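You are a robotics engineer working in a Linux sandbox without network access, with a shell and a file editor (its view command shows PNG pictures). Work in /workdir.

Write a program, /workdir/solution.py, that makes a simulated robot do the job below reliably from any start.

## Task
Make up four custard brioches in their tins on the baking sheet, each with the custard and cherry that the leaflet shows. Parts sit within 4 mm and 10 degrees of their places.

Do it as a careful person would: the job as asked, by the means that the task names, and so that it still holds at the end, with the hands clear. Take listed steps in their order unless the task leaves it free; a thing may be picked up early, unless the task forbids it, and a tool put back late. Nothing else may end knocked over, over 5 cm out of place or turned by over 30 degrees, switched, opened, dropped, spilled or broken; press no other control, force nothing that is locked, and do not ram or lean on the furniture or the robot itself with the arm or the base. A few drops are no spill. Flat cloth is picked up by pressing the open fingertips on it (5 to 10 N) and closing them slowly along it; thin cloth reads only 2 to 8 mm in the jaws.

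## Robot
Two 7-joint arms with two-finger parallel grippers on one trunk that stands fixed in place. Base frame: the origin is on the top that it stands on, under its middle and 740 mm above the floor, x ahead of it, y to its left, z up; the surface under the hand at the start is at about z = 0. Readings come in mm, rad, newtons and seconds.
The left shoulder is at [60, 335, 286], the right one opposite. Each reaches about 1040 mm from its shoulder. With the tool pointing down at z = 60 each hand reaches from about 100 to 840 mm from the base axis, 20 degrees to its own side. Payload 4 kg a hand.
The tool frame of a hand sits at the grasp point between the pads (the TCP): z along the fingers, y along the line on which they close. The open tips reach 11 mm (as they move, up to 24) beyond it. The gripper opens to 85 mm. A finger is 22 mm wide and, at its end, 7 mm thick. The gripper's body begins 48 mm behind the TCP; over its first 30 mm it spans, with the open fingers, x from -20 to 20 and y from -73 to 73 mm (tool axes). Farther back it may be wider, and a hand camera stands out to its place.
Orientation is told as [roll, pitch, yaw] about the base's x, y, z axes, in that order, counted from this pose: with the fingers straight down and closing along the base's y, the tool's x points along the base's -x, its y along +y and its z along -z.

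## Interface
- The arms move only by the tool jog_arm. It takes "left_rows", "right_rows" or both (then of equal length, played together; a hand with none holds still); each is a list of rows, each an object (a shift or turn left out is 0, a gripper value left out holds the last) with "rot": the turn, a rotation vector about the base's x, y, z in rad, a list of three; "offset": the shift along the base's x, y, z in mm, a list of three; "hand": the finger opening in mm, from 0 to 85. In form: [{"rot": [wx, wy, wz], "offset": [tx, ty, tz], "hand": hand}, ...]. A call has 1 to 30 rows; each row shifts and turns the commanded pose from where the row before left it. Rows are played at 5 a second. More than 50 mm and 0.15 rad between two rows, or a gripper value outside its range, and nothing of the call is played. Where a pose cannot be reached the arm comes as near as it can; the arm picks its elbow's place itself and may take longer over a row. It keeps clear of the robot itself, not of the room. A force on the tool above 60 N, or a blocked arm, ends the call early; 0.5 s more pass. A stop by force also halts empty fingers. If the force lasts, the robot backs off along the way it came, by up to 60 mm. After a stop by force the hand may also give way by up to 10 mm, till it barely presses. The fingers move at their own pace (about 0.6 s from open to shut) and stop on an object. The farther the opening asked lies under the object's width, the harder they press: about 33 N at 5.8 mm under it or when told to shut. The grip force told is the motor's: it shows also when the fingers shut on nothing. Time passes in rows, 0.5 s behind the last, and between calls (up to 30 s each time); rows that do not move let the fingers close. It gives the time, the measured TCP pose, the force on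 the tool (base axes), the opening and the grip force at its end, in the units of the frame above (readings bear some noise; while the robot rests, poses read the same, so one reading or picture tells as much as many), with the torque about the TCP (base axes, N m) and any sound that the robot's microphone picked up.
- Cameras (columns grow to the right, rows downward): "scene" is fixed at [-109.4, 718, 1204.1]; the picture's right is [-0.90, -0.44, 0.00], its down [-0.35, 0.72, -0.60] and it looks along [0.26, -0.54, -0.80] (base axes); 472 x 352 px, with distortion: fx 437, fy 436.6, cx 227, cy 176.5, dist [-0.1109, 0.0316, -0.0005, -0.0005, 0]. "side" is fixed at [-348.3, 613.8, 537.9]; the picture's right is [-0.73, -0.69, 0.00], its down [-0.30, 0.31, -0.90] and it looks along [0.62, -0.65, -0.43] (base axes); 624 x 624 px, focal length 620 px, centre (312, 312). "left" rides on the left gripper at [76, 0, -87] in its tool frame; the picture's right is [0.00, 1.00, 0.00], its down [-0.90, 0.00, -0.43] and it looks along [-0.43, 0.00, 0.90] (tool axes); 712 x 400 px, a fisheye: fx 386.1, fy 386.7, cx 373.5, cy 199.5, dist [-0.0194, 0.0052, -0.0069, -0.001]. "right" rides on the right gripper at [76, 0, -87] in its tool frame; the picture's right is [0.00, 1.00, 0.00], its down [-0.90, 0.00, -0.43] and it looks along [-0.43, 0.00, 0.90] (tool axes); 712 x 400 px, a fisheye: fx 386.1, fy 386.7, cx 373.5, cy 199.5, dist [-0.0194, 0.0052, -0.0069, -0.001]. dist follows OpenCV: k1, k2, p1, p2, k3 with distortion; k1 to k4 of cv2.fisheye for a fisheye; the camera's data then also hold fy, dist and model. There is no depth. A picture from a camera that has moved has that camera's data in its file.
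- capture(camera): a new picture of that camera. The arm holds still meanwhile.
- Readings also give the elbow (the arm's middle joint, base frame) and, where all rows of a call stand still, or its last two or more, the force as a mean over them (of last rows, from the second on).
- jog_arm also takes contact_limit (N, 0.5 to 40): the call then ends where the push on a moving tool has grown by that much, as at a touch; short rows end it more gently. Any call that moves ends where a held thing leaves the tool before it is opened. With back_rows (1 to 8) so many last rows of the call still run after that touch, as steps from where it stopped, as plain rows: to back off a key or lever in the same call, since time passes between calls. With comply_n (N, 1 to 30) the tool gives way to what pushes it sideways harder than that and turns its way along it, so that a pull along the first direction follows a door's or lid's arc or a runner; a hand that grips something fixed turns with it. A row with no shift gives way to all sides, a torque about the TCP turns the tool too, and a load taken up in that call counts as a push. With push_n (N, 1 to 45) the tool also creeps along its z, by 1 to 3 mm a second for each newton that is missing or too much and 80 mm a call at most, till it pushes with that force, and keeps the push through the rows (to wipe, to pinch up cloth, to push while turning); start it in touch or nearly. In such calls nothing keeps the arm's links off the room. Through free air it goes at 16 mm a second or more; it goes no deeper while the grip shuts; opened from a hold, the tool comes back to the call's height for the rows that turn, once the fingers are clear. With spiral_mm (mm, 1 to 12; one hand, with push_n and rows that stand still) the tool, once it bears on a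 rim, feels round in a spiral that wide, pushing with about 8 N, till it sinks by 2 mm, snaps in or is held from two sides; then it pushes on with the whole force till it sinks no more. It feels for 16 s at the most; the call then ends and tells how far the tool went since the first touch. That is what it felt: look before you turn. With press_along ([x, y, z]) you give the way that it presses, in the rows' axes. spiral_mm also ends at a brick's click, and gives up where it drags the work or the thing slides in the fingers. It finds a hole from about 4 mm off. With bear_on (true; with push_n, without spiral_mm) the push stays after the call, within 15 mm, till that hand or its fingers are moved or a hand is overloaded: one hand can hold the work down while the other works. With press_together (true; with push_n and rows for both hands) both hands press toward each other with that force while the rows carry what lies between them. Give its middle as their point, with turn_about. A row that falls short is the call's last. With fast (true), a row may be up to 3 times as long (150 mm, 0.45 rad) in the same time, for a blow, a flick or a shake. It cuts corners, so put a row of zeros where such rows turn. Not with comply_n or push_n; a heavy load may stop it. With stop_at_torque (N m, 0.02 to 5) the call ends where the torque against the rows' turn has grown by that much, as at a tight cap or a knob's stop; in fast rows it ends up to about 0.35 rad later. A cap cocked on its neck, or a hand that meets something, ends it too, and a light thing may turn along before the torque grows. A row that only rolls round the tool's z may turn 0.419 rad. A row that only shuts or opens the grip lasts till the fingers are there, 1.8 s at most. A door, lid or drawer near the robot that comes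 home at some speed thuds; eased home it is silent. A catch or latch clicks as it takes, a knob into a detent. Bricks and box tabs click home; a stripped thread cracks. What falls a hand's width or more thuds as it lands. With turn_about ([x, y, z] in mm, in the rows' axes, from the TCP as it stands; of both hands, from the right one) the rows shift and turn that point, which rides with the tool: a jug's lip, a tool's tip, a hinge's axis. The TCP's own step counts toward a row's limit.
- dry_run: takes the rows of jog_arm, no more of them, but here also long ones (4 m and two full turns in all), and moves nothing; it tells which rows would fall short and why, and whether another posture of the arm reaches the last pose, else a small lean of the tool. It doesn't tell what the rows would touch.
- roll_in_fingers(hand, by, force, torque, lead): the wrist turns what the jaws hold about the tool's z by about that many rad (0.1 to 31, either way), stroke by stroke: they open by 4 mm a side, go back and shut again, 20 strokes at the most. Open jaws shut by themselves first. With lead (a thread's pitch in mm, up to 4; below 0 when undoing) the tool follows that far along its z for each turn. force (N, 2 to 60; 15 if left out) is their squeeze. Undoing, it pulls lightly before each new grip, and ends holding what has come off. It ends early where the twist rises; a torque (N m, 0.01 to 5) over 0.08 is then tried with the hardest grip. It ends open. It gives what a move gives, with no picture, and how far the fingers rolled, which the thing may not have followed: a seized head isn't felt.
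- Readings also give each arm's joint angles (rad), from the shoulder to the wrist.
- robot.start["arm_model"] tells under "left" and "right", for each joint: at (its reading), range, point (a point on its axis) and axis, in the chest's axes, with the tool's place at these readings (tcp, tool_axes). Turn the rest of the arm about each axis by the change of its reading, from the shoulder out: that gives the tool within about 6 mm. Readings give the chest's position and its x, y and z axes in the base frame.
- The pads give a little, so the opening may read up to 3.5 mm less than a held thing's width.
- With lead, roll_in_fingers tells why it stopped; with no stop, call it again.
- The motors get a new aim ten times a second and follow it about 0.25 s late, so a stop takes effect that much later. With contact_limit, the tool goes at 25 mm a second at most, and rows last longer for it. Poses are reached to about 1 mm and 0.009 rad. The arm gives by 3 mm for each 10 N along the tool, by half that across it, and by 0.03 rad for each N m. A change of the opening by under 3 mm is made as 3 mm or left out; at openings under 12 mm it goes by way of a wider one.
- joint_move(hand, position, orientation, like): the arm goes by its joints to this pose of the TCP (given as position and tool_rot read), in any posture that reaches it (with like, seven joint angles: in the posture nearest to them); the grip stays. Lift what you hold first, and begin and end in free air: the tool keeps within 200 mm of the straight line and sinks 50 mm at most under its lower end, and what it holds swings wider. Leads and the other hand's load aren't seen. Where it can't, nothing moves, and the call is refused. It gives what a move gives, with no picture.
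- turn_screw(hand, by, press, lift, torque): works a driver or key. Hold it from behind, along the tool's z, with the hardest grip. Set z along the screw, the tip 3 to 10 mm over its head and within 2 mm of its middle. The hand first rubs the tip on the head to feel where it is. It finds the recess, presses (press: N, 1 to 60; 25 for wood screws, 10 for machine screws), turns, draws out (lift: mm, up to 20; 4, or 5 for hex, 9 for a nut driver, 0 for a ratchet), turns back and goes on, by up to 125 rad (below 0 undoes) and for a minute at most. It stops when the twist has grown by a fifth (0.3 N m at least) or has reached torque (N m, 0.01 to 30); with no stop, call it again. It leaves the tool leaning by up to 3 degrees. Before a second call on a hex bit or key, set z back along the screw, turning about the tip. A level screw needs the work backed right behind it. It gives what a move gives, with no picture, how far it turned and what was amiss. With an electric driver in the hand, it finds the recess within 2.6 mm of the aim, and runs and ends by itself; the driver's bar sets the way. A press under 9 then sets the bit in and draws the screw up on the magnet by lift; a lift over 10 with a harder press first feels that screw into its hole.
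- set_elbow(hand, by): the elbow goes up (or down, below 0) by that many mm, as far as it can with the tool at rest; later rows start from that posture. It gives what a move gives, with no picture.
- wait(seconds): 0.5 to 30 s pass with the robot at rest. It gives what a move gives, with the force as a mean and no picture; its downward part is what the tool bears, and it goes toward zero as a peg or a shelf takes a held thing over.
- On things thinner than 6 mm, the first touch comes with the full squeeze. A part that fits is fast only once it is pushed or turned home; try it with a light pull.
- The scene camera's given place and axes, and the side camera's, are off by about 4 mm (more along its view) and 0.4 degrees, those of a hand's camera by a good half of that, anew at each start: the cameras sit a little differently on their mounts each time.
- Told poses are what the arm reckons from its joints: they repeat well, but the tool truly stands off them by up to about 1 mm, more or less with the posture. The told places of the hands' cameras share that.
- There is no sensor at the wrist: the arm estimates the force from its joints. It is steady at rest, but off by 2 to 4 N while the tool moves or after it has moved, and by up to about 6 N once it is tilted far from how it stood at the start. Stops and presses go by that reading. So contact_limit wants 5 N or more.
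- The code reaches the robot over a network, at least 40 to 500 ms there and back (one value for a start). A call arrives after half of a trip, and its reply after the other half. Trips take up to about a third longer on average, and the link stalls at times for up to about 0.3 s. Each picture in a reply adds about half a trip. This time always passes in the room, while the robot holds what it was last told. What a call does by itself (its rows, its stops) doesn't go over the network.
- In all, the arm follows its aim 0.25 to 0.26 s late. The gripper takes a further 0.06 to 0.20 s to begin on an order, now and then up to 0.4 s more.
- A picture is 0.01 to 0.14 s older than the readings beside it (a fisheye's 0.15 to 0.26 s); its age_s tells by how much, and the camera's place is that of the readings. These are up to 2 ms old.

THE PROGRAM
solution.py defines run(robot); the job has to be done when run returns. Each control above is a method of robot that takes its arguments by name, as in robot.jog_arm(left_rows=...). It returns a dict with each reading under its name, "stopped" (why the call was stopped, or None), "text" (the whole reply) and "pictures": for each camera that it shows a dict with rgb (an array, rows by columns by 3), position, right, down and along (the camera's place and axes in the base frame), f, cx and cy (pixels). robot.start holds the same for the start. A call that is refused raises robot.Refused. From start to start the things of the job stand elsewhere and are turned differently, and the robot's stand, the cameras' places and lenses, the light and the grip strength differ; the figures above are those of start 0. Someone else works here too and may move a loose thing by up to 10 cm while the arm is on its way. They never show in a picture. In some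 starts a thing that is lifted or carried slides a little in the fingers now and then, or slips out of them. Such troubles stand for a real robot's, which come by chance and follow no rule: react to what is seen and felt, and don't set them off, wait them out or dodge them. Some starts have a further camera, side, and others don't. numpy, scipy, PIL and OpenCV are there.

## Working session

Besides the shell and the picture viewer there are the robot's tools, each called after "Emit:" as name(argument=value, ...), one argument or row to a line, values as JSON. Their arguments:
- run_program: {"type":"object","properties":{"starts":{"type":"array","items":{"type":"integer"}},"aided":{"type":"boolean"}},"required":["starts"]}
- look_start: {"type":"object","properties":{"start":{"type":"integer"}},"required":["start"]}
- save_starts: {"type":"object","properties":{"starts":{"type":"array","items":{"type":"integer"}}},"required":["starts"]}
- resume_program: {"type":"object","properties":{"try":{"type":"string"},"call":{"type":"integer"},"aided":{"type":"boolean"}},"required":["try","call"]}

Start 0 reads:
time_s: 0.0
left_position: [443.2, 122.1, 326.3]
left_tool_rot: [-0.002, 0.0, 0.0]
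left_wrist_force: [0.0, 0.0, 0.0]
left_wrist_torque: [0.0, 0.0, 0.0]
left_grip_width: 85.0
left_grip_force: 0.0
left_joint angles: [-0.002, 0.394, -0.745, 1.414, 0.265, 1.436, 2.402]
left_elbow: [217.2, 336.8, 676.0]
right_position: [458.5, -292.4, 325.4]
right_tool_rot: [0.0, -0.002, 0.002]
right_wrist_force: [0.0, 0.0, 0.0]
right_wrist_torque: [0.0, 0.0, 0.0]
right_grip_width: 85.0
right_grip_force: 0.1
right_joint angles: [-0.763, 0.595, -1.461, 1.522, 0.592, 1.548, 2.452]
right_elbow: [219.1, -496.9, 638.1]
chest position: [0.0, -0.0, 285.7]
chest axes: [[1.0, 0.0004, 0.0], [-0.0004, 1.0, 0.0], [0.0, 0.0, 1.0]]
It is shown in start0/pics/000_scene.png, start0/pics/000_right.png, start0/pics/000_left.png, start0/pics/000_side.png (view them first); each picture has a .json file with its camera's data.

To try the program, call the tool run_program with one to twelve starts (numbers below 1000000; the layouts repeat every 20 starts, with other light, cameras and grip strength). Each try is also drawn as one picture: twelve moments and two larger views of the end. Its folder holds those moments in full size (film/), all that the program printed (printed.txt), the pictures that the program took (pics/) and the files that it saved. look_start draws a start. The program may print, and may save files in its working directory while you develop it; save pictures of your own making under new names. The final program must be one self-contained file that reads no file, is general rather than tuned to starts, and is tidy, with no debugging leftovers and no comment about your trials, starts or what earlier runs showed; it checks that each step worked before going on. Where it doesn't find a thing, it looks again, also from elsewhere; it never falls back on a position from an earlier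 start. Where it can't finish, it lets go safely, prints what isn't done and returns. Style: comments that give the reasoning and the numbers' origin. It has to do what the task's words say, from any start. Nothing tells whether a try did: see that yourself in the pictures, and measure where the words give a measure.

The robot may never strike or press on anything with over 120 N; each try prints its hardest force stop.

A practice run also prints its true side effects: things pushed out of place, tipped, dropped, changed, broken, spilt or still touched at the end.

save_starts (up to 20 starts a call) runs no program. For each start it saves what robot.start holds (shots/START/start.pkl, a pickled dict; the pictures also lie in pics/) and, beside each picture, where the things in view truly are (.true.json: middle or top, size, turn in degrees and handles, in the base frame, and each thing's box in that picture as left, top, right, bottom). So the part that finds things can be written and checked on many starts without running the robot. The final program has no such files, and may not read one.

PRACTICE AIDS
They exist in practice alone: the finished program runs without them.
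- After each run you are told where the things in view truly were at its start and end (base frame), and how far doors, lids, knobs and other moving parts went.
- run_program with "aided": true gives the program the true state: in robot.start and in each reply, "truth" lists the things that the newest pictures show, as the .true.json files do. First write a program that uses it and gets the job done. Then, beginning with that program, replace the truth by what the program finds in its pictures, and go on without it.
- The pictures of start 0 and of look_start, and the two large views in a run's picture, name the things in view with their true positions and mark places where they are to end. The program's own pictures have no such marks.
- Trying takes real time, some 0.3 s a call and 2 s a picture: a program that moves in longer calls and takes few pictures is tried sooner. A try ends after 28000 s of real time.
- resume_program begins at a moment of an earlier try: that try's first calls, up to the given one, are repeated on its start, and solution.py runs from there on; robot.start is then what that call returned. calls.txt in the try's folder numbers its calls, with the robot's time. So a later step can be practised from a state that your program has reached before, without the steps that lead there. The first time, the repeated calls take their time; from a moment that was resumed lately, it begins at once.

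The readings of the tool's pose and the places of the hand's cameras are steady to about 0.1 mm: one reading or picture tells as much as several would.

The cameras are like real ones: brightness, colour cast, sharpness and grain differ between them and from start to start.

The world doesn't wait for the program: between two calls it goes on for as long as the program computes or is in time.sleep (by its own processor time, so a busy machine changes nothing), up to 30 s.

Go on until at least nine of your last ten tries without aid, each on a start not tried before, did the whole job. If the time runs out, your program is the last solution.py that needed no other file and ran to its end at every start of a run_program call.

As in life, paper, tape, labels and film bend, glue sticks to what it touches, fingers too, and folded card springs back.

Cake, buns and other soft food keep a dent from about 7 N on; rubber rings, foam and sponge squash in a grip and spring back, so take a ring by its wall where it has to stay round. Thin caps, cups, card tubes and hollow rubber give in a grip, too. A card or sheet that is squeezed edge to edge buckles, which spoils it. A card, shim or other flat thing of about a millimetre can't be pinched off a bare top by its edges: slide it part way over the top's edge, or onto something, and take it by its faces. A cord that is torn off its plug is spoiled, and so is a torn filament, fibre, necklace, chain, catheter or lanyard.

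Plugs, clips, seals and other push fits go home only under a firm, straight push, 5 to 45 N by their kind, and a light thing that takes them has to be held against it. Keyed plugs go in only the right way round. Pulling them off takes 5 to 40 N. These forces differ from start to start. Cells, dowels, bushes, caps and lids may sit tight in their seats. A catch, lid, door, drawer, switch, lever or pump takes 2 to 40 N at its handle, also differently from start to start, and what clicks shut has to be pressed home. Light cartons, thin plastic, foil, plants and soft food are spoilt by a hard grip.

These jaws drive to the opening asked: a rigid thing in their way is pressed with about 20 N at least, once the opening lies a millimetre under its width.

```bash
cd /workdir; ls -laR . | head -50; cat start0/pics/*.json
```

```text
.:
total 16
drwxr-xr-x  4 agent agent 4096 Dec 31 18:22 .
drwxr-xr-x 22 root  root  4096 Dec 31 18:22 ..
drwxr-xr-x  2 agent agent 4096 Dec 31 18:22 pics
drwxr-xr-x  3 agent agent 4096 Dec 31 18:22 start0

./pics:
total 8
drwxr-xr-x 2 agent agent 4096 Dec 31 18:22 .
drwxr-xr-x 4 agent agent 4096 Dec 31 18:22 ..

./start0:
total 12
drwxr-xr-x 3 agent agent 4096 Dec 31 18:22 .
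drwxr-xr-x 4 agent agent 4096 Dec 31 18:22 ..
drwxr-xr-x 2 agent agent 4096 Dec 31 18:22 pics

./start0/pics:
total 1540
drwxr-xr-x 2 agent agent   4096 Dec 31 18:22 .
drwxr-xr-x 3 agent agent   4096 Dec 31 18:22 ..
-rw-r--r-- 1 agent agent    270 Jan  1  1970 000_left.json
-rw-r--r-- 1 agent agent 409459 Jan  1  1970 000_left.png
-rw-r--r-- 1 agent agent    271 Jan  1  1970 000_right.json
-rw-r--r-- 1 agent agent 415124 Jan  1  1970 000_right.png
-rw-r--r-- 1 agent agent    278 Jan  1  1970 000_scene.json
-rw-r--r-- 1 agent agent 227312 Jan  1  1970 000_scene.png
-rw-r--r-- 1 agent agent    197 Jan  1  1970 000_side.json
-rw-r--r-- 1 agent agent 495290 Jan  1  1970 000_side.png
{"position": [367.5, 122.6, 413.9], "right": [-0.0013, 1.0, -0.0019], "down": [0.9016, 0.002, 0.4325], "along": [0.4325, -0.0011, -0.9016], "f": 386.1, "cx": 373.5, "cy": 199.5, "fy": 386.7, "dist": [-0.0194, 0.0052, -0.0069, -0.001], "model": "fisheye", "age_s": 0.214}{"position": [380.9, -292.4, 411.4], "right": [-0.0028, 1.0, -0.0009], "down": [0.9009, 0.0029, 0.4341], "along": [0.4341, 0.0004, -0.9009], "f": 386.1, "cx": 373.5, "cy": 199.5, "fy": 386.7, "dist": [-0.0194, 0.0052, -0.0069, -0.001], "model": "fisheye", "age_s": 0.205}{"position": [-109.4, 718.0, 1204.1], "right": [-0.9001, -0.4358, 0.0], "down": [-0.3484, 0.7196, -0.6006], "along": [0.2617, -0.5406, -0.7995], "f": 437.0, "cx": 227.0, "cy": 176.5, "fy": 436.6, "dist": [-0.1109, 0.0316, -0.0005, -0.0005, 0], "model": "radial", "age_s": 0.111}{"position": [-348.3, 613.8, 537.9], "right": [-0.7251, -0.6887, 0.0], "down": [-0.2969, 0.3126, -0.9023], "along": [0.6214, -0.6542, -0.4311], "f": 620.2, "cx": 312.0, "cy": 312.0, "age_s": 0.069}
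```

View /workdir/start0/pics/000_scene.png

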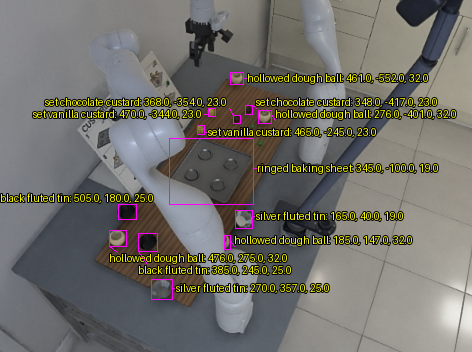

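View /workdir/start0/pics/000_right.png

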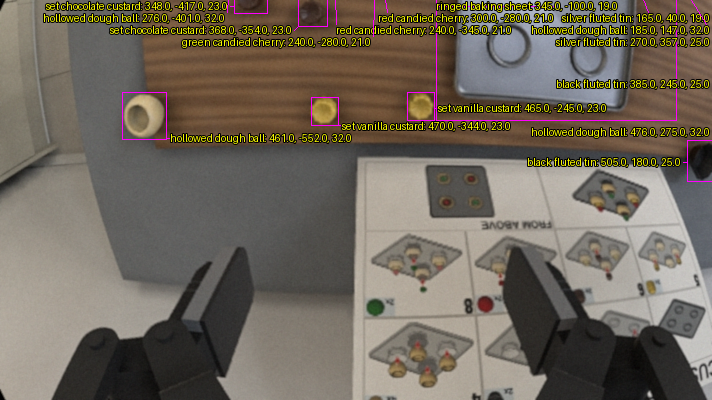

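View /workdir/start0/pics/000_left.png

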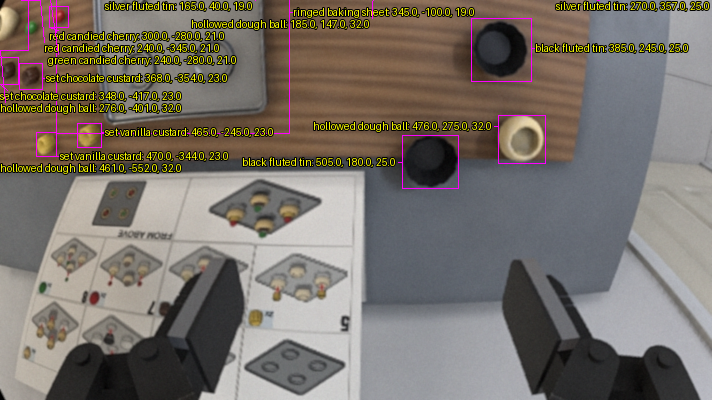

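View /workdir/start0/pics/000_side.png

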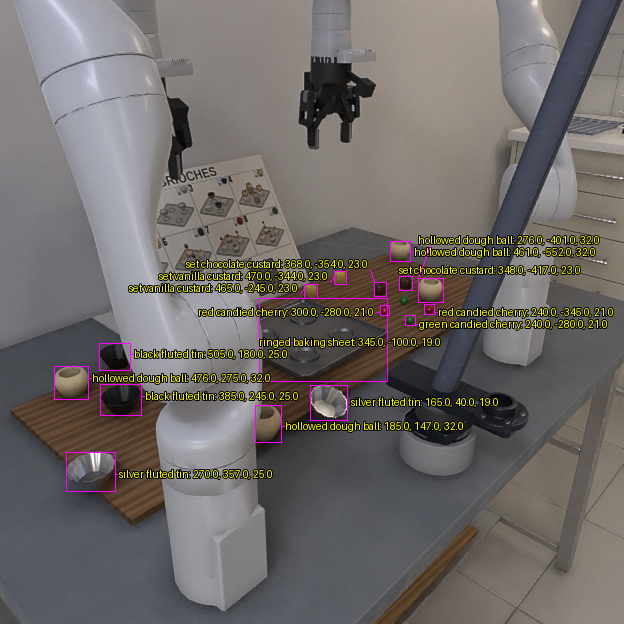

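Emit:
save_starts(
  starts=[0,1,2,3,4,5,6,7,8,9,10,11,12,13,14,15,16,17,18,19],
)

```text
shots/0: start.pkl, pics/000_scene.true.json, pics/000_right.true.json, pics/000_left.true.json, pics/000_side.true.json
shots/1: start.pkl, pics/000_scene.true.json, pics/000_right.true.json, pics/000_left.true.json, pics/000_side.true.json
shots/2: start.pkl, pics/000_scene.true.json, pics/000_right.true.json, pics/000_left.true.json, pics/000_side.true.json
shots/3: start.pkl, pics/000_scene.true.json, pics/000_right.true.json, pics/000_left.true.json, pics/000_side.true.json
shots/4: start.pkl, pics/000_scene.true.json, pics/000_right.true.json, pics/000_left.true.json, pics/000_side.true.json
shots/5: start.pkl, pics/000_scene.true.json, pics/000_right.true.json, pics/000_left.true.json, pics/000_side.true.json
shots/6: start.pkl, pics/000_scene.true.json, pics/000_right.true.json, pics/000_left.true.json, pics/000_side.true.json
shots/7: start.pkl, pics/000_scene.true.json, pics/000_right.true.json, pics/000_left.true.json, pics/000_side.true.json
shots/8: start.pkl, pics/000_scene.true.json, pics/000_right.true.json, pics/000_left.true.json, pics/000_side.true.json
shots/9: start.pkl, pics/000_scene.true.json, pics/000_right.true.json, pics/000_left.true.json, pics/000_side.true.json
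shots/10: start.pkl, pics/000_scene.true.json, pics/000_right.true.json, pics/000_left.true.json, pics/000_side.true.json
shots/11: start.pkl, pics/000_scene.true.json, pics/000_right.true.json, pics/000_left.true.json, pics/000_side.true.json
shots/12: start.pkl, pics/000_scene.true.json, pics/000_right.true.json, pics/000_left.true.json, pics/000_side.true.json
shots/13: start.pkl, pics/000_scene.true.json, pics/000_right.true.json, pics/000_left.true.json, pics/000_side.true.json
shots/14: start.pkl, pics/000_scene.true.json, pics/000_right.true.json, pics/000_left.true.json, pics/000_side.true.json
shots/15: start.pkl, pics/000_scene.true.json, pics/000_right.true.json, pics/000_left.true.json, pics/000_side.true.json
shots/16: start.pkl, pics/000_scene.true.json, pics/000_right.true.json, pics/000_left.true.json, pics/000_side.true.json
shots/17: start.pkl, pics/000_scene.true.json, pics/000_right.true.json, pics/000_left.true.json, pics/000_side.true.json
shots/18: start.pkl, pics/000_scene.true.json, pics/000_right.true.json, pics/000_left.true.json, pics/000_side.true.json
shots/19: start.pkl, pics/000_scene.true.json, pics/000_right.true.json, pics/000_left.true.json, pics/000_side.true.json
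```

```bash
cd /workdir; nproc; free -g; python3 -c "import cv2, scipy, numpy, sys; print(cv2.__version__, scipy.__version__, numpy.__version__, sys.version)"; pip list 2>/dev/null | head -50
```

```text
2
               total        used        free      shared  buff/cache   available
Mem:               3           0           3           0           0           3
Swap:              0           0           0
4.12.0 1.16.1 2.3.5 3.13.15 (main, Aug  5 2026, 12:25:43) [GCC 15.3.0]
```

```bash
cd /workdir; ls shots/0 shots/0/pics; cat shots/0/pics/000_scene.true.json; echo; python3 -c "
import pickle
d=pickle.load(open('shots/0/start.pkl','rb'))
for k,v in d.items():
    if k=='pictures':
        for c,p in v.items(): print(c,{a:(b if a!='rgb' else b.shape) for a,b in p.items()})
    else: print(k,v)
"
```

```text
shots/0:
pics
start.pkl

shots/0/pics:
000_left.json
000_left.png
000_left.true.json
000_right.json
000_right.png
000_right.true.json
000_scene.json
000_scene.png
000_scene.true.json
000_side.json
000_side.png
000_side.true.json
{"time_s": 0.0, "things": [{"name": "ringed baking sheet", "centre": [345.0, -100.0, 19.0], "size": [220.0, 220.0, 13.0], "yaw": -90.0, "tilt": 0, "foot_top_z": [12.0, 25.0], "box": [169, 138, 253, 204]}, {"name": "silver fluted tin", "centre": [165.0, 40.0, 19.0], "size": [58.0, 58.0, 25.0], "yaw": -173.0, "tilt": 26, "foot_top_z": [-7.0, 44.0], "box": [235, 210, 252, 228]}, {"name": "hollowed dough ball", "centre": [185.0, 147.0, 32.0], "size": [49.0, 49.0, 40.0], "yaw": 7.0, "tilt": 0, "foot_top_z": [12.0, 52.0], "box": [224, 235, 230, 249]}, {"name": "set vanilla custard", "centre": [465.0, -245.0, 23.0], "size": [26.0, 26.0, 22.0], "yaw": -80.0, "tilt": 0, "foot_top_z": [12.0, 34.0], "box": [197, 125, 204, 134]}, {"name": "red candied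 cherry", "centre": [300.0, -280.0, 21.0], "size": [19.0, 19.0, 17.0], "yaw": -90.0, "tilt": 0, "foot_top_z": [12.0, 29.0]}, {"name": "silver fluted tin", "centre": [270.0, 357.0, 25.0], "size": [58.0, 58.0, 25.0], "yaw": -177.0, "tilt": 0, "foot_top_z": [12.0, 37.0], "box": [151, 279, 172, 299]}, {"name": "hollowed dough ball", "centre": [476.0, 275.0, 32.0], "size": [49.0, 49.0, 40.0], "yaw": -15.0, "tilt": 0, "foot_top_z": [12.0, 52.0], "box": [109, 230, 126, 246]}, {"name": "set vanilla custard", "centre": [470.0, -344.0, 23.0], "size": [26.0, 26.0, 22.0], "yaw": -46.0, "tilt": 0, "foot_top_z": [12.0, 34.0], "box": [208, 108, 215, 116]}, {"name": "red candied cherry", "centre": [240.0, -345.0, 21.0], "size": [19.0, 19.0, 17.0], "yaw": -90.0, "tilt": 0, "foot_top_z": [12.0, 29.0]}, {"name": "black fluted tin", "centre": [385.0, 245.0, 25.0], "size": [58.0, 58.0, 25.0], "yaw": 153.0, "tilt": 0, "foot_top_z": [12.0, 37.0], "box": [138, 233, 157, 251]}, {"name": "hollowed dough ball", "centre": [461.0, -552.0, 32.0], "size": [49.0, 49.0, 40.0], "yaw": 157.0, "tilt": 0, "foot_top_z": [12.0, 52.0], "box": [230, 72, 243, 84]}, {"name": "set chocolate custard", "centre": [348.0, -417.0, 23.0], "size": [26.0, 26.0, 22.0], "yaw": -135.0, "tilt": 0, "foot_top_z": [12.0, 34.0], "box": [245, 105, 252, 114]}, {"name": "green candied cherry", "centre": [240.0, -280.0, 21.0], "size": [19.0, 19.0, 17.0], "yaw": -90.0, "tilt": 0, "foot_top_z": [12.0, 29.0]}, {"name": "black fluted tin", "centre": [505.0, 180.0, 25.0], "size": [58.0, 58.0, 25.0], "yaw": -53.0, "tilt": 0, "foot_top_z": [12.0, 37.0], "box": [118, 204, 136, 219]}, {"name": "hollowed dough ball", "centre": [276.0, -401.0, 32.0], "size": [49.0, 49.0, 40.0], "yaw": -122.0, "tilt": 0, "foot_top_z": [12.0, 52.0], "box": [258,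 110, 271, 123]}, {"name": "set chocolate custard", "centre": [368.0, -354.0, 23.0], "size": [26.0, 26.0, 22.0], "yaw": 28.0, "tilt": 0, "foot_top_z": [12.0, 34.0], "box": [233, 115, 240, 123]}]}
stopped None
text time_s: 0.0
left_position: [443.2, 122.1, 326.3]
left_tool_rot: [-0.002, 0.0, 0.0]
left_wrist_force: [0.0, 0.0, 0.0]
left_wrist_torque: [0.0, 0.0, 0.0]
left_grip_width: 85.0
left_grip_force: 0.0
left_joint angles: [-0.002, 0.394, -0.745, 1.414, 0.265, 1.436, 2.402]
left_elbow: [217.2, 336.8, 676.0]
right_position: [458.5, -292.4, 325.4]
right_tool_rot: [0.0, -0.002, 0.002]
right_wrist_force: [0.0, 0.0, 0.0]
right_wrist_torque: [0.0, 0.0, 0.0]
right_grip_width: 85.0
right_grip_force: 0.1
right_joint angles: [-0.763, 0.595, -1.461, 1.522, 0.592, 1.548, 2.452]
right_elbow: [219.1, -496.9, 638.1]
chest position: [0.0, -0.0, 285.7]
chest axes: [[1.0, 0.0004, 0.0], [-0.0004, 1.0, 0.0], [0.0, 0.0, 1.0]]
time_s 0.0
left_position [443.2, 122.1, 326.3]
left_tool_rot [-0.002, 0.0, 0.0]
left_wrist_force [0.0, 0.0, 0.0]
left_wrist_torque [0.0, 0.0, 0.0]
left_grip_width 85.0
left_grip_force 0.0
left_joint angles [-0.002, 0.394, -0.745, 1.414, 0.265, 1.436, 2.402]
left_elbow [217.2, 336.8, 676.0]
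right_position [458.5, -292.4, 325.4]
right_tool_rot [0.0, -0.002, 0.002]
right_wrist_force [0.0, 0.0, 0.0]
right_wrist_torque [0.0, 0.0, 0.0]
right_grip_width 85.0
right_grip_force 0.1
right_joint angles [-0.763, 0.595, -1.461, 1.522, 0.592, 1.548, 2.452]
right_elbow [219.1, -496.9, 638.1]
chest position [0.0, -0.0, 285.7]
chest axes [[1.0, 0.0004, 0.0], [-0.0004, 1.0, 0.0], [0.0, 0.0, 1.0]]
scene {'position': array([-109.4,  718. , 1204.1]), 'right': array([-0.9001, -0.4358,  0.    ]), 'down': array([-0.3484,  0.7196, -0.6006]), 'along': array([ 0.2617, -0.5406, -0.7995]), 'f': 437.0, 'cx': 227.0, 'cy': 176.5, 'fy': 436.6, 'dist': array([-0.1109,  0.0316, -0.0005, -0.0005,  0.    ]), 'model': 'radial', 'age_s': 0.111, 'rgb': (352, 472, 3)}
right {'position': array([ 380.9, -292.4,  411.4]), 'right': array([-2.8e-03,  1.0e+00, -9.0e-04]), 'down': array([0.9009, 0.0029, 0.4341]), 'along': array([ 4.341e-01,  4.000e-04, -9.009e-01]), 'f': 386.1, 'cx': 373.5, 'cy': 199.5, 'fy': 386.7, 'dist': array([-0.0194,  0.0052, -0.0069, -0.001 ]), 'model': 'fisheye', 'age_s': 0.205, 'rgb': (400, 712, 3)}
left {'position': array([367.5, 122.6, 413.9]), 'right': array([-0.0013,  1.    , -0.0019]), 'down': array([0.9016, 0.002 , 0.4325]), 'along': array([ 0.4325, -0.0011, -0.9016]), 'f': 386.1, 'cx': 373.5, 'cy': 199.5, 'fy': 386.7, 'dist': array([-0.0194,  0.0052, -0.0069, -0.001 ]), 'model': 'fisheye', 'age_s': 0.214, 'rgb': (400, 712, 3)}
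side {'position': array([-348.3,  613.8,  537.9]), 'right': array([-0.7251, -0.6887,  0.    ]), 'down': array([-0.2969,  0.3126, -0.9023]), 'along': array([ 0.6214, -0.6542, -0.4311]), 'f': 620.2, 'cx': 312.0, 'cy': 312.0, 'age_s': 0.069, 'rgb': (624, 624, 3)}
arm_model {'left': {'at': [-0.00175, 0.39357, -0.74491, 1.41284, 0.26459, 1.43623, 2.40227], 'range': [[-3.05433, 3.05433], [-2.19911, 2.19911], [-3.05433, 3.05433], [0.03491, 2.53073], [-3.05433, 3.05433], [-2.04204, 2.04204], [-3.05433, 3.05433]], 'point': [[60.0, 330.0, -128.3], [60.0, 335.4, 0.0], [140.7, 341.9, 194.3], [217.4, 337.3, 390.3], [366.0, 193.4, 364.2], [443.4, 122.5, 350.1], [443.3, 122.1, 182.6]], 'axis': [[0.0, 0.0, -1.0], [-0.0017, 1.0, 0.0], [0.3836, 0.0007, 0.9235], [0.6247, 0.7363, -0.26], [0.732, -0.6682, -0.1332], [0.6741, 0.7387, -0.0009], [0.0001, -0.0013, -1.0]], 'slides': [False, False, False, False, False, False, False], 'tcp': [443.3, 121.9, 40.6], 'tool_axes': [[-1.0, 0.0003, -0.0001], [0.0003, 1.0, -0.0013], [0.0001, -0.0013, -1.0]]}, 'right': {'at': [-0.76201, 0.59446, -1.46067, 1.52158, 0.59184, 1.54863, 2.45271], 'range': [[-3.05433, 3.05433], [-2.19911, 2.19911], [-3.05433, 3.05433], [0.03491, 2.53073], [-3.05433, 3.05433], [-2.04204, 2.04204], [-3.05433, 3.05433]], 'point': [[60.0, -330.0, -128.3], [56.3, -333.9, 0.0], [137.1, -419.8, 174.3], [219.1, -497.1, 352.2], [376.5, -360.3, 351.4], [458.0, -292.7, 349.2], [458.3, -292.6, 181.7]], 'axis': [[0.0, 0.0, 1.0], [0.6903, 0.7235, 0.0], [-0.4052, 0.3866, -0.8284], [-0.5199, 0.6479, 0.5567], [-0.771, -0.6364, 0.0207], [-0.6366, 0.7712, -0.0013], [-0.0019, 0.0, 1.0]], 'slides': [False, False, False, False, False, False, False], 'tcp': [458.5, -292.6, 39.7], 'tool_axes': [[-1.0, -0.0012, -0.0019], [-0.0012, 1.0, 0.0], [0.0019, 0.0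, -1.0]]}}
```

```bash
cd /workdir; cat > tab.py <<'E'
import json,glob,pickle,sys
for s in range(20):
    th={}
    for f in sorted(glob.glob(f'shots/{s}/pics/*.true.json')):
        for t in json.load(open(f))['things']:
            th[(t['name'],tuple(t['centre']))]=t
    d=pickle.load(open(f'shots/{s}/start.pkl','rb'))
    print('== start',s,list(d['pictures']),d['left_position'],d['right_position'],d['chest position'],len(th))
    for k in sorted(th):
        t=th[k]; print('   ',t['name'],t['centre'],t['size'],t['yaw'],t['tilt'],t['foot_top_z'])
E
python3 tab.py | head -150
```

```text
== start 0 ['scene', 'right', 'left', 'side'] [443.2, 122.1, 326.3] [458.5, -292.4, 325.4] [0.0, -0.0, 285.7] 16
    black fluted tin [385.0, 245.0, 25.0] [58.0, 58.0, 25.0] 153.0 0 [12.0, 37.0]
    black fluted tin [505.0, 180.0, 25.0] [58.0, 58.0, 25.0] -53.0 0 [12.0, 37.0]
    green candied cherry [240.0, -280.0, 21.0] [19.0, 19.0, 17.0] -90.0 0 [12.0, 29.0]
    hollowed dough ball [185.0, 147.0, 32.0] [49.0, 49.0, 40.0] 7.0 0 [12.0, 52.0]
    hollowed dough ball [276.0, -401.0, 32.0] [49.0, 49.0, 40.0] -122.0 0 [12.0, 52.0]
    hollowed dough ball [461.0, -552.0, 32.0] [49.0, 49.0, 40.0] 157.0 0 [12.0, 52.0]
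    hollowed dough ball [476.0, 275.0, 32.0] [49.0, 49.0, 40.0] -15.0 0 [12.0, 52.0]
    red candied cherry [240.0, -345.0, 21.0] [19.0, 19.0, 17.0] -90.0 0 [12.0, 29.0]
    red candied cherry [300.0, -280.0, 21.0] [19.0, 19.0, 17.0] -90.0 0 [12.0, 29.0]
    ringed baking sheet [345.0, -100.0, 19.0] [220.0, 220.0, 13.0] -90.0 0 [12.0, 25.0]
    set chocolate custard [348.0, -417.0, 23.0] [26.0, 26.0, 22.0] -135.0 0 [12.0, 34.0]
    set chocolate custard [368.0, -354.0, 23.0] [26.0, 26.0, 22.0] 28.0 0 [12.0, 34.0]
    set vanilla custard [465.0, -245.0, 23.0] [26.0, 26.0, 22.0] -80.0 0 [12.0, 34.0]
    set vanilla custard [470.0, -344.0, 23.0] [26.0, 26.0, 22.0] -46.0 0 [12.0, 34.0]
    silver fluted tin [165.0, 40.0, 19.0] [58.0, 58.0, 25.0] -173.0 26 [-7.0, 44.0]
    silver fluted tin [270.0, 357.0, 25.0] [58.0, 58.0, 25.0] -177.0 0 [12.0, 37.0]
== start 1 ['scene', 'right', 'left', 'side'] [445.0, 114.6, 282.5] [498.1, -380.5, 250.5] [-0.1, -0.1, 285.7] 16
    black fluted tin [201.0, 327.0, 25.0] [58.0, 58.0, 25.0] -89.0 0 [12.0, 37.0]
    black fluted tin [522.0, 236.0, 20.0] [58.0, 58.0, 25.0] -38.0 65 [-17.0, 58.0]
    green candied cherry [223.0, -272.0, 21.0] [19.0, 19.0, 17.0] -91.0 0 [12.0, 29.0]
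    hollowed dough ball [312.0, -472.0, 32.0] [49.0, 49.0, 40.0] 37.0 0 [12.0, 52.0]
    hollowed dough ball [317.0, 307.0, 32.0] [49.0, 49.0, 40.0] -109.0 0 [12.0, 52.0]
    hollowed dough ball [474.0, 155.0, 32.0] [49.0, 49.0, 40.0] 97.0 0 [12.0, 52.0]
    hollowed dough ball [484.0, -435.0, 32.0] [49.0, 49.0, 40.0] 56.0 0 [12.0, 52.0]
    red candied cherry [222.0, -337.0, 21.0] [19.0, 19.0, 17.0] -91.0 0 [12.0, 29.0]
    red candied cherry [283.0, -273.0, 21.0] [19.0, 19.0, 17.0] -91.0 0 [12.0, 29.0]
    ringed baking sheet [331.0, -94.0, 19.0] [220.0, 220.0, 13.0] -91.0 0 [12.0, 25.0]
    set chocolate custard [287.0, -584.0, 13.0] [26.0, 26.0, 22.0] -175.0 90 [-3.0, 29.0]
    set chocolate custard [361.0, -341.0, 23.0] [26.0, 26.0, 22.0] -114.0 0 [12.0, 34.0]
    set vanilla custard [235.0, -408.0, 23.0] [26.0, 26.0, 22.0] -110.0 0 [12.0, 34.0]
    set vanilla custard [488.0, -65.0, 23.0] [26.0, 26.0, 22.0] -7.0 0 [12.0, 34.0]
    silver fluted tin [176.0, 214.0, 25.0] [58.0, 58.0, 25.0] 11.0 0 [12.0, 37.0]
    silver fluted tin [419.0, 353.0, 25.0] [58.0, 58.0, 25.0] -58.0 0 [12.0, 37.0]
== start 2 ['scene', 'right', 'left', 'side'] [539.7, 64.0, 345.5] [441.3, -401.2, 251.3] [0.1, -0.1, 285.6] 16
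    black fluted tin [237.0, 85.0, 25.0] [58.0, 58.0, 25.0] -62.0 0 [12.0, 37.0]
    black fluted tin [397.0, 275.0, 25.0] [58.0, 58.0, 25.0] 139.0 0 [12.0, 37.0]
    green candied cherry [240.0, -280.0, 21.0] [19.0, 19.0, 17.0] -90.0 0 [12.0, 29.0]
    hollowed dough ball [220.0, -494.0, 32.0] [49.0, 49.0, 40.0] -79.0 0 [12.0, 52.0]
    hollowed dough ball [303.0, -547.0, 32.0] [49.0, 49.0, 40.0] -106.0 0 [12.0, 52.0]
    hollowed dough ball [366.0, 386.0, 22.0] [49.0, 49.0, 40.0] 118.0 62 [-14.0, 58.0]
    hollowed dough ball [498.0, 194.0, 32.0] [49.0, 49.0, 40.0] -5.0 0 [12.0, 52.0]
    red candied cherry [240.0, -345.0, 21.0] [19.0, 19.0, 17.0] -90.0 0 [12.0, 29.0]
    red candied cherry [300.0, -280.0, 21.0] [19.0, 19.0, 17.0] -90.0 0 [12.0, 29.0]
    ringed baking sheet [345.0, -100.0, 19.0] [220.0, 220.0, 13.0] -90.0 0 [12.0, 25.0]
    set chocolate custard [183.0, -305.0, 23.0] [26.0, 26.0, 22.0] 46.0 0 [12.0, 34.0]
    set chocolate custard [372.0, -331.0, 23.0] [26.0, 26.0, 22.0] -130.0 0 [12.0, 34.0]
    set vanilla custard [490.0, -73.0, 23.0] [26.0, 26.0, 22.0] -18.0 0 [12.0, 34.0]
    set vanilla custard [509.0, -375.0, 23.0] [26.0, 26.0, 22.0] 72.0 0 [12.0, 34.0]
    silver fluted tin [167.0, -39.0, 19.0] [58.0, 58.0, 25.0] 109.0 28 [-10.0, 48.0]
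    silver fluted tin [249.0, 268.0, 25.0] [58.0, 58.0, 25.0] -27.0 0 [12.0, 37.0]
== start 3 ['scene', 'right', 'left', 'side'] [388.8, 245.2, 296.0] [443.4, -121.2, 315.5] [-0.1, -0.0, 285.7] 16
    black fluted tin [324.0, 257.0, 25.0] [58.0, 58.0, 25.0] 96.0 0 [12.0, 37.0]
    black fluted tin [460.0, 407.0, 25.0] [58.0, 58.0, 25.0] -52.0 0 [12.0, 37.0]
    green candied cherry [240.0, -80.0, 21.0] [19.0, 19.0, 17.0] -90.0 0 [12.0, 29.0]
    hollowed dough ball [207.0, 261.0, 32.0] [49.0, 49.0, 40.0] 137.0 0 [12.0, 52.0]
    hollowed dough ball [324.0, 424.0, 32.0] [49.0, 49.0, 40.0] 101.0 0 [12.0, 52.0]
    hollowed dough ball [452.0, -310.0, 32.0] [49.0, 49.0, 40.0] 25.0 0 [12.0, 52.0]
    hollowed dough ball [465.0, -147.0, 32.0] [49.0, 49.0, 40.0] -8.0 0 [12.0, 52.0]
    red candied cherry [240.0, -145.0, 21.0] [19.0, 19.0, 17.0] -90.0 0 [12.0, 29.0]
    red candied cherry [300.0, -80.0, 21.0] [19.0, 19.0, 17.0] -90.0 0 [12.0, 29.0]
    ringed baking sheet [345.0, 100.0, 19.0] [220.0, 220.0, 13.0] -90.0 0 [12.0, 25.0]
    set chocolate custard [249.0, -220.0, 23.0] [26.0, 26.0, 22.0] 114.0 0 [12.0, 34.0]
    set chocolate custard [454.0, -211.0, 23.0] [26.0, 26.0, 22.0] 105.0 0 [12.0, 34.0]
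    set vanilla custard [367.0, -193.0, 23.0] [26.0, 26.0, 22.0] 2.0 0 [12.0, 34.0]
    set vanilla custard [493.0, 51.0, 23.0] [26.0, 26.0, 22.0] -129.0 0 [12.0, 34.0]
    silver fluted tin [167.0, 114.0, 19.0] [58.0, 58.0, 25.0] -17.0 29 [-9.0, 47.0]
    silver fluted tin [297.0, 540.0, 25.0] [58.0, 58.0, 25.0] 170.0 0 [12.0, 37.0]
== start 4 ['scene', 'right', 'left', 'side'] [439.5, 132.9, 310.5] [404.0, -221.6, 286.6] [0.1, 0.0, 285.9] 16
    black fluted tin [185.0, 201.0, 25.0] [58.0, 58.0, 25.0] -108.0 0 [12.0, 37.0]
    black fluted tin [450.0, 355.0, 25.0] [58.0, 58.0, 25.0] 65.0 0 [12.0, 37.0]
    green candied cherry [213.0, -251.0, 21.0] [19.0, 19.0, 17.0] -89.0 0 [12.0, 29.0]
    hollowed dough ball [199.0, 308.0, 32.0] [49.0, 49.0, 40.0] 55.0 0 [12.0, 52.0]
    hollowed dough ball [275.0, 365.0, 32.0] [49.0, 49.0, 40.0] -74.0 0 [12.0, 52.0]
    hollowed dough ball [379.0, -370.0, 32.0] [49.0, 49.0, 40.0] 89.0 0 [12.0, 52.0]
    hollowed dough ball [470.0, -464.0, 32.0] [49.0, 49.0, 40.0] 39.0 0 [12.0, 52.0]
    red candied cherry [215.0, -316.0, 21.0] [19.0, 19.0, 17.0] -89.0 0 [12.0, 29.0]
    red candied cherry [273.0, -250.0, 21.0] [19.0, 19.0, 17.0] -89.0 0 [12.0, 29.0]
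    ringed baking sheet [314.0, -69.0, 19.0] [220.0, 220.0, 13.0] -89.0 0 [12.0, 25.0]
    set chocolate custard [170.0, -262.0, 23.0] [26.0, 26.0, 22.0] 125.0 0 [12.0, 34.0]
    set chocolate custard [288.0, -562.0, 13.0] [26.0, 26.0, 22.0] -167.0 90 [-1.0, 27.0]
    set vanilla custard [245.0, -368.0, 23.0] [26.0, 26.0, 22.0] -24.0 0 [12.0, 34.0]
    set vanilla custard [465.0, -53.0, 23.0] [26.0, 26.0, 22.0] -153.0 0 [12.0, 34.0]
    silver fluted tin [337.0, 177.0, 25.0] [58.0, 58.0, 25.0] -165.0 0 [12.0, 37.0]
    silver fluted tin [484.0, 199.0, 20.0] [58.0, 58.0, 25.0] 85.0 33 [-9.0, 48.0]
== start 5 ['scene', 'right', 'left', 'side'] [363.7, 96.3, 354.3] [472.6, -269.1, 307.7] [0.0, 0.0, 285.7] 16
    black fluted tin [228.0, 257.0, 25.0] [58.0, 58.0, 25.0] -4.0 0 [12.0, 37.0]
    black fluted tin [378.0, 317.0, 25.0] [58.0, 58.0, 25.0] 71.0 0 [12.0, 37.0]
    green candied cherry [225.0, -205.0, 21.0] [19.0, 19.0, 17.0] -90.0 0 [12.0, 29.0]
    hollowed dough ball [178.0, 335.0, 32.0] [49.0, 49.0, 40.0] 122.0 0 [12.0, 52.0]
    hollowed dough ball [295.0, 412.0, 32.0] [49.0, 49.0, 40.0] -174.0 0 [12.0, 52.0]
    hollowed dough ball [403.0, -479.0, 32.0] [49.0, 49.0, 40.0] 151.0 0 [12.0, 52.0]
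    hollowed dough ball [416.0, -338.0, 32.0] [49.0, 49.0, 40.0] -150.0 0 [12.0, 52.0]
    red candied cherry [225.0, -270.0, 21.0] [19.0, 19.0, 17.0] -90.0 0 [12.0, 29.0]
    red candied cherry [285.0, -205.0, 21.0] [19.0, 19.0, 17.0] -90.0 0 [12.0, 29.0]
    ringed baking sheet [329.0, -25.0, 19.0] [220.0, 220.0, 13.0] -90.0 0 [12.0, 25.0]
    set chocolate custard [307.0, -431.0, 23.0] [26.0, 26.0, 22.0] 5.0 0 [12.0, 34.0]
    set chocolate custard [454.0, -410.0, 23.0] [26.0, 26.0, 22.0] 99.0 0 [12.0, 34.0]
    set vanilla custard [241.0, -498.0, 11.0] [26.0, 26.0, 22.0] 176.0 0 [0.0, 22.0]
    set vanilla custard [450.0, -169.0, 23.0] [26.0, 26.0, 22.0] -71.0 0 [12.0, 34.0]
    silver fluted tin [177.0, -22.0, 25.0] [58.0, 58.0, 25.0] -178.0 0 [12.0, 37.0]
    silver fluted tin [187.0, 175.0, 25.0] [58.0, 58.0, 25.0] -164.0 0 [12.0, 37.0]
== start 6 ['scene', 'right', 'left', 'side'] [543.6, 4.1, 281.6] [482.5, -520.9, 290.4] [-0.1, 0.2, 285.9] 16
    black fluted tin [402.0, 164.0, 25.0] [58.0, 58.0, 25.0] 173.0 0 [12.0, 37.0]
    black fluted tin [402.0, 280.0, 20.0] [58.0, 58.0, 25.0] -9.0 65 [-17.0, 58.0]
    green candied cherry [240.0, -380.0, 21.0] [19.0, 19.0, 17.0] -90.0 0 [12.0, 29.0]
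    hollowed dough ball [297.0, -656.0, 32.0] [49.0, 49.0, 40.0] 153.0 0 [12.0, 52.0]
    hollowed dough ball [403.0, -659.0, 32.0] [49.0, 49.0, 40.0] 81.0 0 [12.0, 52.0]
    hollowed dough ball [420.0, 3.0, 32.0] [49.0, 49.0, 40.0] -103.0 0 [12.0, 52.0]
    hollowed dough ball [490.0, 49.0, 32.0] [49.0, 49.0, 40.0] -91.0 0 [12.0, 52.0]
    red candied cherry [240.0, -445.0, 21.0] [19.0, 19.0, 17.0] -90.0 0 [12.0, 29.0]
    red candied cherry [300.0, -380.0, 21.0] [19.0, 19.0, 17.0] -90.0 0 [12.0, 29.0]
    ringed baking sheet [345.0, -200.0, 19.0] [220.0, 220.0, 13.0] -90.0 0 [12.0, 25.0]
    set chocolate custard [163.0, -326.0, 13.0] [26.0, 26.0, 22.0] -90.0 90 [-3.0, 29.0]
    set chocolate custard [502.0, -471.0, 23.0] [26.0, 26.0, 22.0] -46.0 0 [12.0, 34.0]
    set vanilla custard [388.0, -519.0, 23.0] [26.0, 26.0, 22.0] 164.0 0 [12.0, 34.0]
    set vanilla custard [491.0, -334.0, 23.0] [26.0, 26.0, 22.0] 106.0 0 [12.0, 34.0]
    silver fluted tin [224.0, 78.0, 25.0] [58.0, 58.0, 25.0] 0.0 0 [12.0, 37.0]
    silver fluted tin [316.0, 109.0, 25.0] [58.0, 58.0, 25.0] -99.0 0 [12.0, 37.0]
== start 7 ['scene', 'right', 'left', 'side'] [459.3, -22.1, 358.9] [391.7, -558.7, 299.7] [-0.2, -0.0, 285.7] 16
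    black fluted tin [168.0, -164.0, 19.0] [58.0, 58.0, 25.0] -18.0 32 [-10.0, 49.0]
    black fluted tin [455.0, 42.0, 25.0] [58.0, 58.0, 25.0] 93.0 0 [12.0, 37.0]
    green candied cherry [240.0, -380.0, 21.0] [19.0, 19.0, 17.0] -90.0 0 [12.0, 29.0]
    hollowed dough ball [243.0, -32.0, 32.0] [49.0, 49.0, 40.0] -74.0 0 [12.0, 52.0]
    hollowed dough ball [306.0, -536.0, 32.0] [49.0, 49.0, 40.0] -19.0 0 [12.0, 52.0]
    hollowed dough ball [363.0, -462.0, 32.0] [49.0, 49.0, 40.0] 172.0 0 [12.0, 52.0]
    hollowed dough ball [509.0, 136.0, 32.0] [49.0, 49.0, 40.0] 180.0 0 [12.0, 52.0]
    red candied cherry [240.0, -445.0, 21.0] [19.0, 19.0, 17.0] -90.0 0 [12.0, 29.0]
    red candied cherry [300.0, -380.0, 21.0] [19.0, 19.0, 17.0] -90.0 0 [12.0, 29.0]
    ringed baking sheet [345.0, -200.0, 19.0] [220.0, 220.0, 13.0] -90.0 0 [12.0, 25.0]
    set chocolate custard [165.0, -431.0, 11.0] [26.0, 26.0, 22.0] -12.0 0 [0.0, 22.0]
    set chocolate custard [343.0, -651.0, 23.0] [26.0, 26.0, 22.0] -105.0 0 [12.0, 34.0]
    set vanilla custard [467.0, -611.0, 23.0] [26.0, 26.0, 22.0] -169.0 0 [12.0, 34.0]
    set vanilla custard [485.0, -400.0, 23.0] [26.0, 26.0, 22.0] 177.0 0 [12.0, 34.0]
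    silver fluted tin [234.0, 258.0, 25.0] [58.0, 58.0, 25.0] 163.0 0 [12.0, 37.0]
    silver fluted tin [470.0, 225.0, 25.0] [58.0, 58.0, 25.0] -27.0 0 [12.0, 37.0]
== start 8 ['scene', 'right', 'left', 'side'] [541.8, -27.6, 283.9] [411.8, -473.0, 285.3] [-0.0, -0.1, 285.8] 16
    black fluted tin [154.0, -19.0, 21.0] [58.0, 58.0, 25.0] -37.0 64 [-16.0, 58.0]
    black fluted tin [453.0, 265.0, 25.0] [58.0, 58.0, 25.0] -72.0 0 [12.0, 37.0]
    green candied cherry [233.0, -330.0, 21.0] [19.0, 19.0, 17.0] -90.0 0 [12.0, 29.0]
    hollowed dough ball [224.0, 235.0, 32.0] [49.0, 49.0, 40.0] 18.0 0 [12.0, 52.0]
    hollowed dough ball [244.0, -486.0, 32.0] [49.0, 49.0, 40.0] 123.0 0 [12.0, 52.0]
    hollowed dough ball [339.0, -636.0, 22.0] [49.0, 49.0, 40.0] -176.0 62 [-14.0, 57.0]
    hollowed dough ball [485.0, 161.0, 32.0] [49.0, 49.0, 40.0] 139.0 0 [12.0, 52.0]
    red candied cherry [233.0, -395.0, 21.0] [19.0, 19.0, 17.0] -90.0 0 [12.0, 29.0]
    red candied cherry [293.0, -331.0, 21.0] [19.0, 19.0, 17.0] -90.0 0 [12.0, 29.0]
    ringed baking sheet [338.0, -151.0, 19.0] [220.0, 220.0, 13.0] -90.0 0 [12.0, 25.0]
    set chocolate custard [374.0, -424.0, 23.0] [26.0, 26.0, 22.0] 14.0 0 [12.0, 34.0]
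    set chocolate custard [439.0, -550.0, 23.0] [26.0, 26.0, 22.0] 35.0 0 [12.0, 34.0]
    set vanilla custard [455.0, -368.0, 23.0] [26.0, 26.0, 22.0] 25.0 0 [12.0, 34.0]Traceback (most recent call last):
  File "/workdir/tab.py", line 10, in <module>
    t=th[k]; print('   ',t['name'],t['centre'],t['size'],t['yaw'],t['tilt'],t['foot_top_z'])
             ~~~~~^^^^^^^^^^^^^^^^^^^^^^^^^^^^^^^^^^^^^^^^^^^^^^^^^^^^^^^^^^^^^^^^^^^^^^^^^^
BrokenPipeError: [Errno 32] Broken pipe
```

```bash
cd /workdir; python3 -c "
import pickle,cv2,numpy as np
ims=[]
for s in range(20):
    d=pickle.load(open(f'shots/{s}/start.pkl','rb'))
    im=d['pictures']['scene']['rgb']
    print(s,{c:(p['rgb'].shape,round(p['f']),p.get('model'),np.round(p['position'])) for c,p in d['pictures'].items()})
    im=cv2.resize(im,(472,352)); cv2.putText(im,str(s),(5,20),0,0.7,(255,255,0),2)
    ims.append(im)
for k in range(2):
  m=np.vstack([np.hstack(ims[k*12+r*4:k*12+r*4+4]) for r in range(3 if k==0 else 2)])
  cv2.imwrite(f'm{k}.png',m[...,::-1])
"
```

```text
0 {'scene': ((352, 472, 3), 437, 'radial', array([-109.,  718., 1204.])), 'right': ((400, 712, 3), 386, 'fisheye', array([ 381., -292.,  411.])), 'left': ((400, 712, 3), 386, 'fisheye', array([368., 123., 414.])), 'side': ((624, 624, 3), 620, None, array([-348.,  614.,  538.]))}
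1 {'scene': ((352, 472, 3), 414, 'radial', array([ -98., -893., 1204.])), 'right': ((400, 712, 3), 386, 'fisheye', array([ 422., -380.,  337.])), 'left': ((400, 712, 3), 386, 'fisheye', array([370., 115., 370.])), 'side': ((624, 624, 3), 756, None, array([ -400., -1242.,   417.]))}
2 {'scene': ((352, 472, 3), 382, 'radial', array([   1., -956.,  521.])), 'right': ((400, 712, 3), 386, 'fisheye', array([ 366., -401.,  337.])), 'left': ((400, 712, 3), 386, 'fisheye', array([464.,  64., 433.])), 'side': ((624, 624, 3), 857, None, array([ -213., -1670.,   648.]))}
3 {'scene': ((352, 472, 3), 356, 'radial', array([ 397., -663.,  768.])), 'right': ((400, 712, 3), 386, 'fisheye', array([ 369., -121.,  402.])), 'left': ((400, 712, 3), 386, 'fisheye', array([314., 245., 384.])), 'side': ((624, 624, 3), 631, None, array([   6., -130., 1108.]))}
4 {'scene': ((352, 472, 3), 435, 'radial', array([-142., -101., 1106.])), 'right': ((400, 712, 3), 386, 'fisheye', array([ 329., -222.,  373.])), 'left': ((400, 712, 3), 386, 'fisheye', array([364., 132., 398.])), 'side': ((624, 624, 3), 770, None, array([519., 838., 367.]))}
5 {'scene': ((352, 472, 3), 368, 'radial', array([ 343., -962.,  495.])), 'right': ((400, 712, 3), 386, 'fisheye', array([ 396., -270.,  394.])), 'left': ((400, 712, 3), 386, 'fisheye', array([288.,  96., 442.])), 'side': ((624, 624, 3), 729, None, array([ -549., -1014.,   604.]))}
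6 {'scene': ((352, 472, 3), 437, 'radial', array([   88., -1154.,   333.])), 'right': ((400, 712, 3), 386, 'fisheye', array([ 406., -522.,  377.])), 'left': ((400, 712, 3), 386, 'fisheye', array([468.,   4., 369.])), 'side': ((624, 624, 3), 857, None, array([ 64., 768., 333.]))}
7 {'scene': ((352, 472, 3), 409, 'radial', array([  37., -712.,  967.])), 'right': ((400, 712, 3), 386, 'fisheye', array([ 317., -559.,  386.])), 'left': ((400, 712, 3), 386, 'fisheye', array([384., -23., 447.])), 'side': ((624, 624, 3), 615, None, array([   15., -1104.,   355.]))}
8 {'scene': ((352, 472, 3), 392, 'radial', array([-288., -842.,  716.])), 'right': ((400, 712, 3), 386, 'fisheye', array([ 337., -474.,  372.])), 'left': ((400, 712, 3), 386, 'fisheye', array([466., -28., 372.])), 'side': ((624, 624, 3), 857, None, array([ -821., -1437.,   779.]))}
9 {'scene': ((352, 472, 3), 360, 'radial', array([ 628., -922.,  479.])), 'right': ((400, 712, 3), 386, 'fisheye', array([ 413., -235.,  346.])), 'left': ((400, 712, 3), 386, 'fisheye', array([354., 158., 416.])), 'side': ((624, 624, 3), 857, None, array([-1259., -1562.,   842.]))}
10 {'scene': ((352, 472, 3), 413, 'radial', array([   52., -1053.,   478.])), 'right': ((400, 712, 3), 386, 'fisheye', array([ 390., -608.,  336.])), 'left': ((400, 712, 3), 386, 'fisheye', array([385.,  -3., 447.])), 'side': ((624, 624, 3), 723, None, array([482., 729., 478.]))}
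11 {'scene': ((352, 472, 3), 420, 'radial', array([  203., -1088.,   506.])), 'right': ((400, 712, 3), 386, 'fisheye', array([ 307., -521.,  400.])), 'left': ((400, 712, 3), 386, 'fisheye', array([467., -37., 414.])), 'side': ((624, 624, 3), 608, None, array([-440.,  589.,  500.]))}
12 {'scene': ((352, 472, 3), 400, 'radial', array([  51., -998.,  443.])), 'right': ((400, 712, 3), 386, 'fisheye', array([ 380., -295.,  442.])), 'left': ((400, 712, 3), 386, 'fisheye', array([360., 145., 386.])), 'side': ((624, 624, 3), 789, None, array([ 89., 834., 443.]))}
13 {'scene': ((352, 472, 3), 437, 'radial', array([   67., -1087.,   368.])), 'right': ((400, 712, 3), 386, 'fisheye', array([ 331., -361.,  423.])), 'left': ((400, 712, 3), 386, 'fisheye', array([464.,  66., 423.])), 'side': ((624, 624, 3), 591, None, array([ 42., 886., 337.]))}
14 {'scene': ((352, 472, 3), 437, 'radial', array([ 628., -867.,  346.])), 'right': ((400, 712, 3), 386, 'fisheye', array([288., -95., 430.])), 'left': ((400, 712, 3), 386, 'fisheye', array([304., 259., 443.])), 'side': ((624, 624, 3), 586, None, array([  33.,   62., 1122.]))}
15 {'scene': ((352, 472, 3), 344, 'radial', array([260., 880., 664.])), 'right': ((400, 712, 3), 386, 'fisheye', array([ 286., -108.,  439.])), 'left': ((400, 712, 3), 386, 'fisheye', array([411., 242., 414.])), 'side': ((624, 624, 3), 675, None, array([ -43., -926.,  426.]))}
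16 {'scene': ((352, 472, 3), 408, 'radial', array([  257., -1009.,   355.])), 'right': ((400, 712, 3), 386, 'fisheye', array([ 379., -300.,  416.])), 'left': ((400, 712, 3), 386, 'fisheye', array([357., 155., 388.])), 'side': ((624, 624, 3), 857, None, array([ -382., -1635.,   481.]))}
17 {'scene': ((352, 472, 3), 377, 'radial', array([  170., -1039.,   479.])), 'right': ((400, 712, 3), 386, 'fisheye', array([ 430., -552.,  372.])), 'left': ((400, 712, 3), 386, 'fisheye', array([384., -13., 447.])), 'side': ((624, 624, 3), 857, None, array([ -500., -1570.,   707.]))}
18 {'scene': ((352, 472, 3), 428, 'radial', array([-141.,    5., 1100.])), 'right': ((400, 712, 3), 386, 'fisheye', array([ 368., -124.,  386.])), 'left': ((400, 712, 3), 386, 'fisheye', array([382., 293., 434.])), 'side': ((624, 624, 3), 678, None, array([ 130., -931.,  390.]))}
19 {'scene': ((352, 472, 3), 362, 'radial', array([ 345., -870.,  828.])), 'right': ((400, 712, 3), 386, 'fisheye', array([ 372., -310.,  372.])), 'left': ((400, 712, 3), 386, 'fisheye', array([370., 112., 373.])), 'side': ((624, 624, 3), 857, None, array([ -147., -1385.,   380.]))}
```

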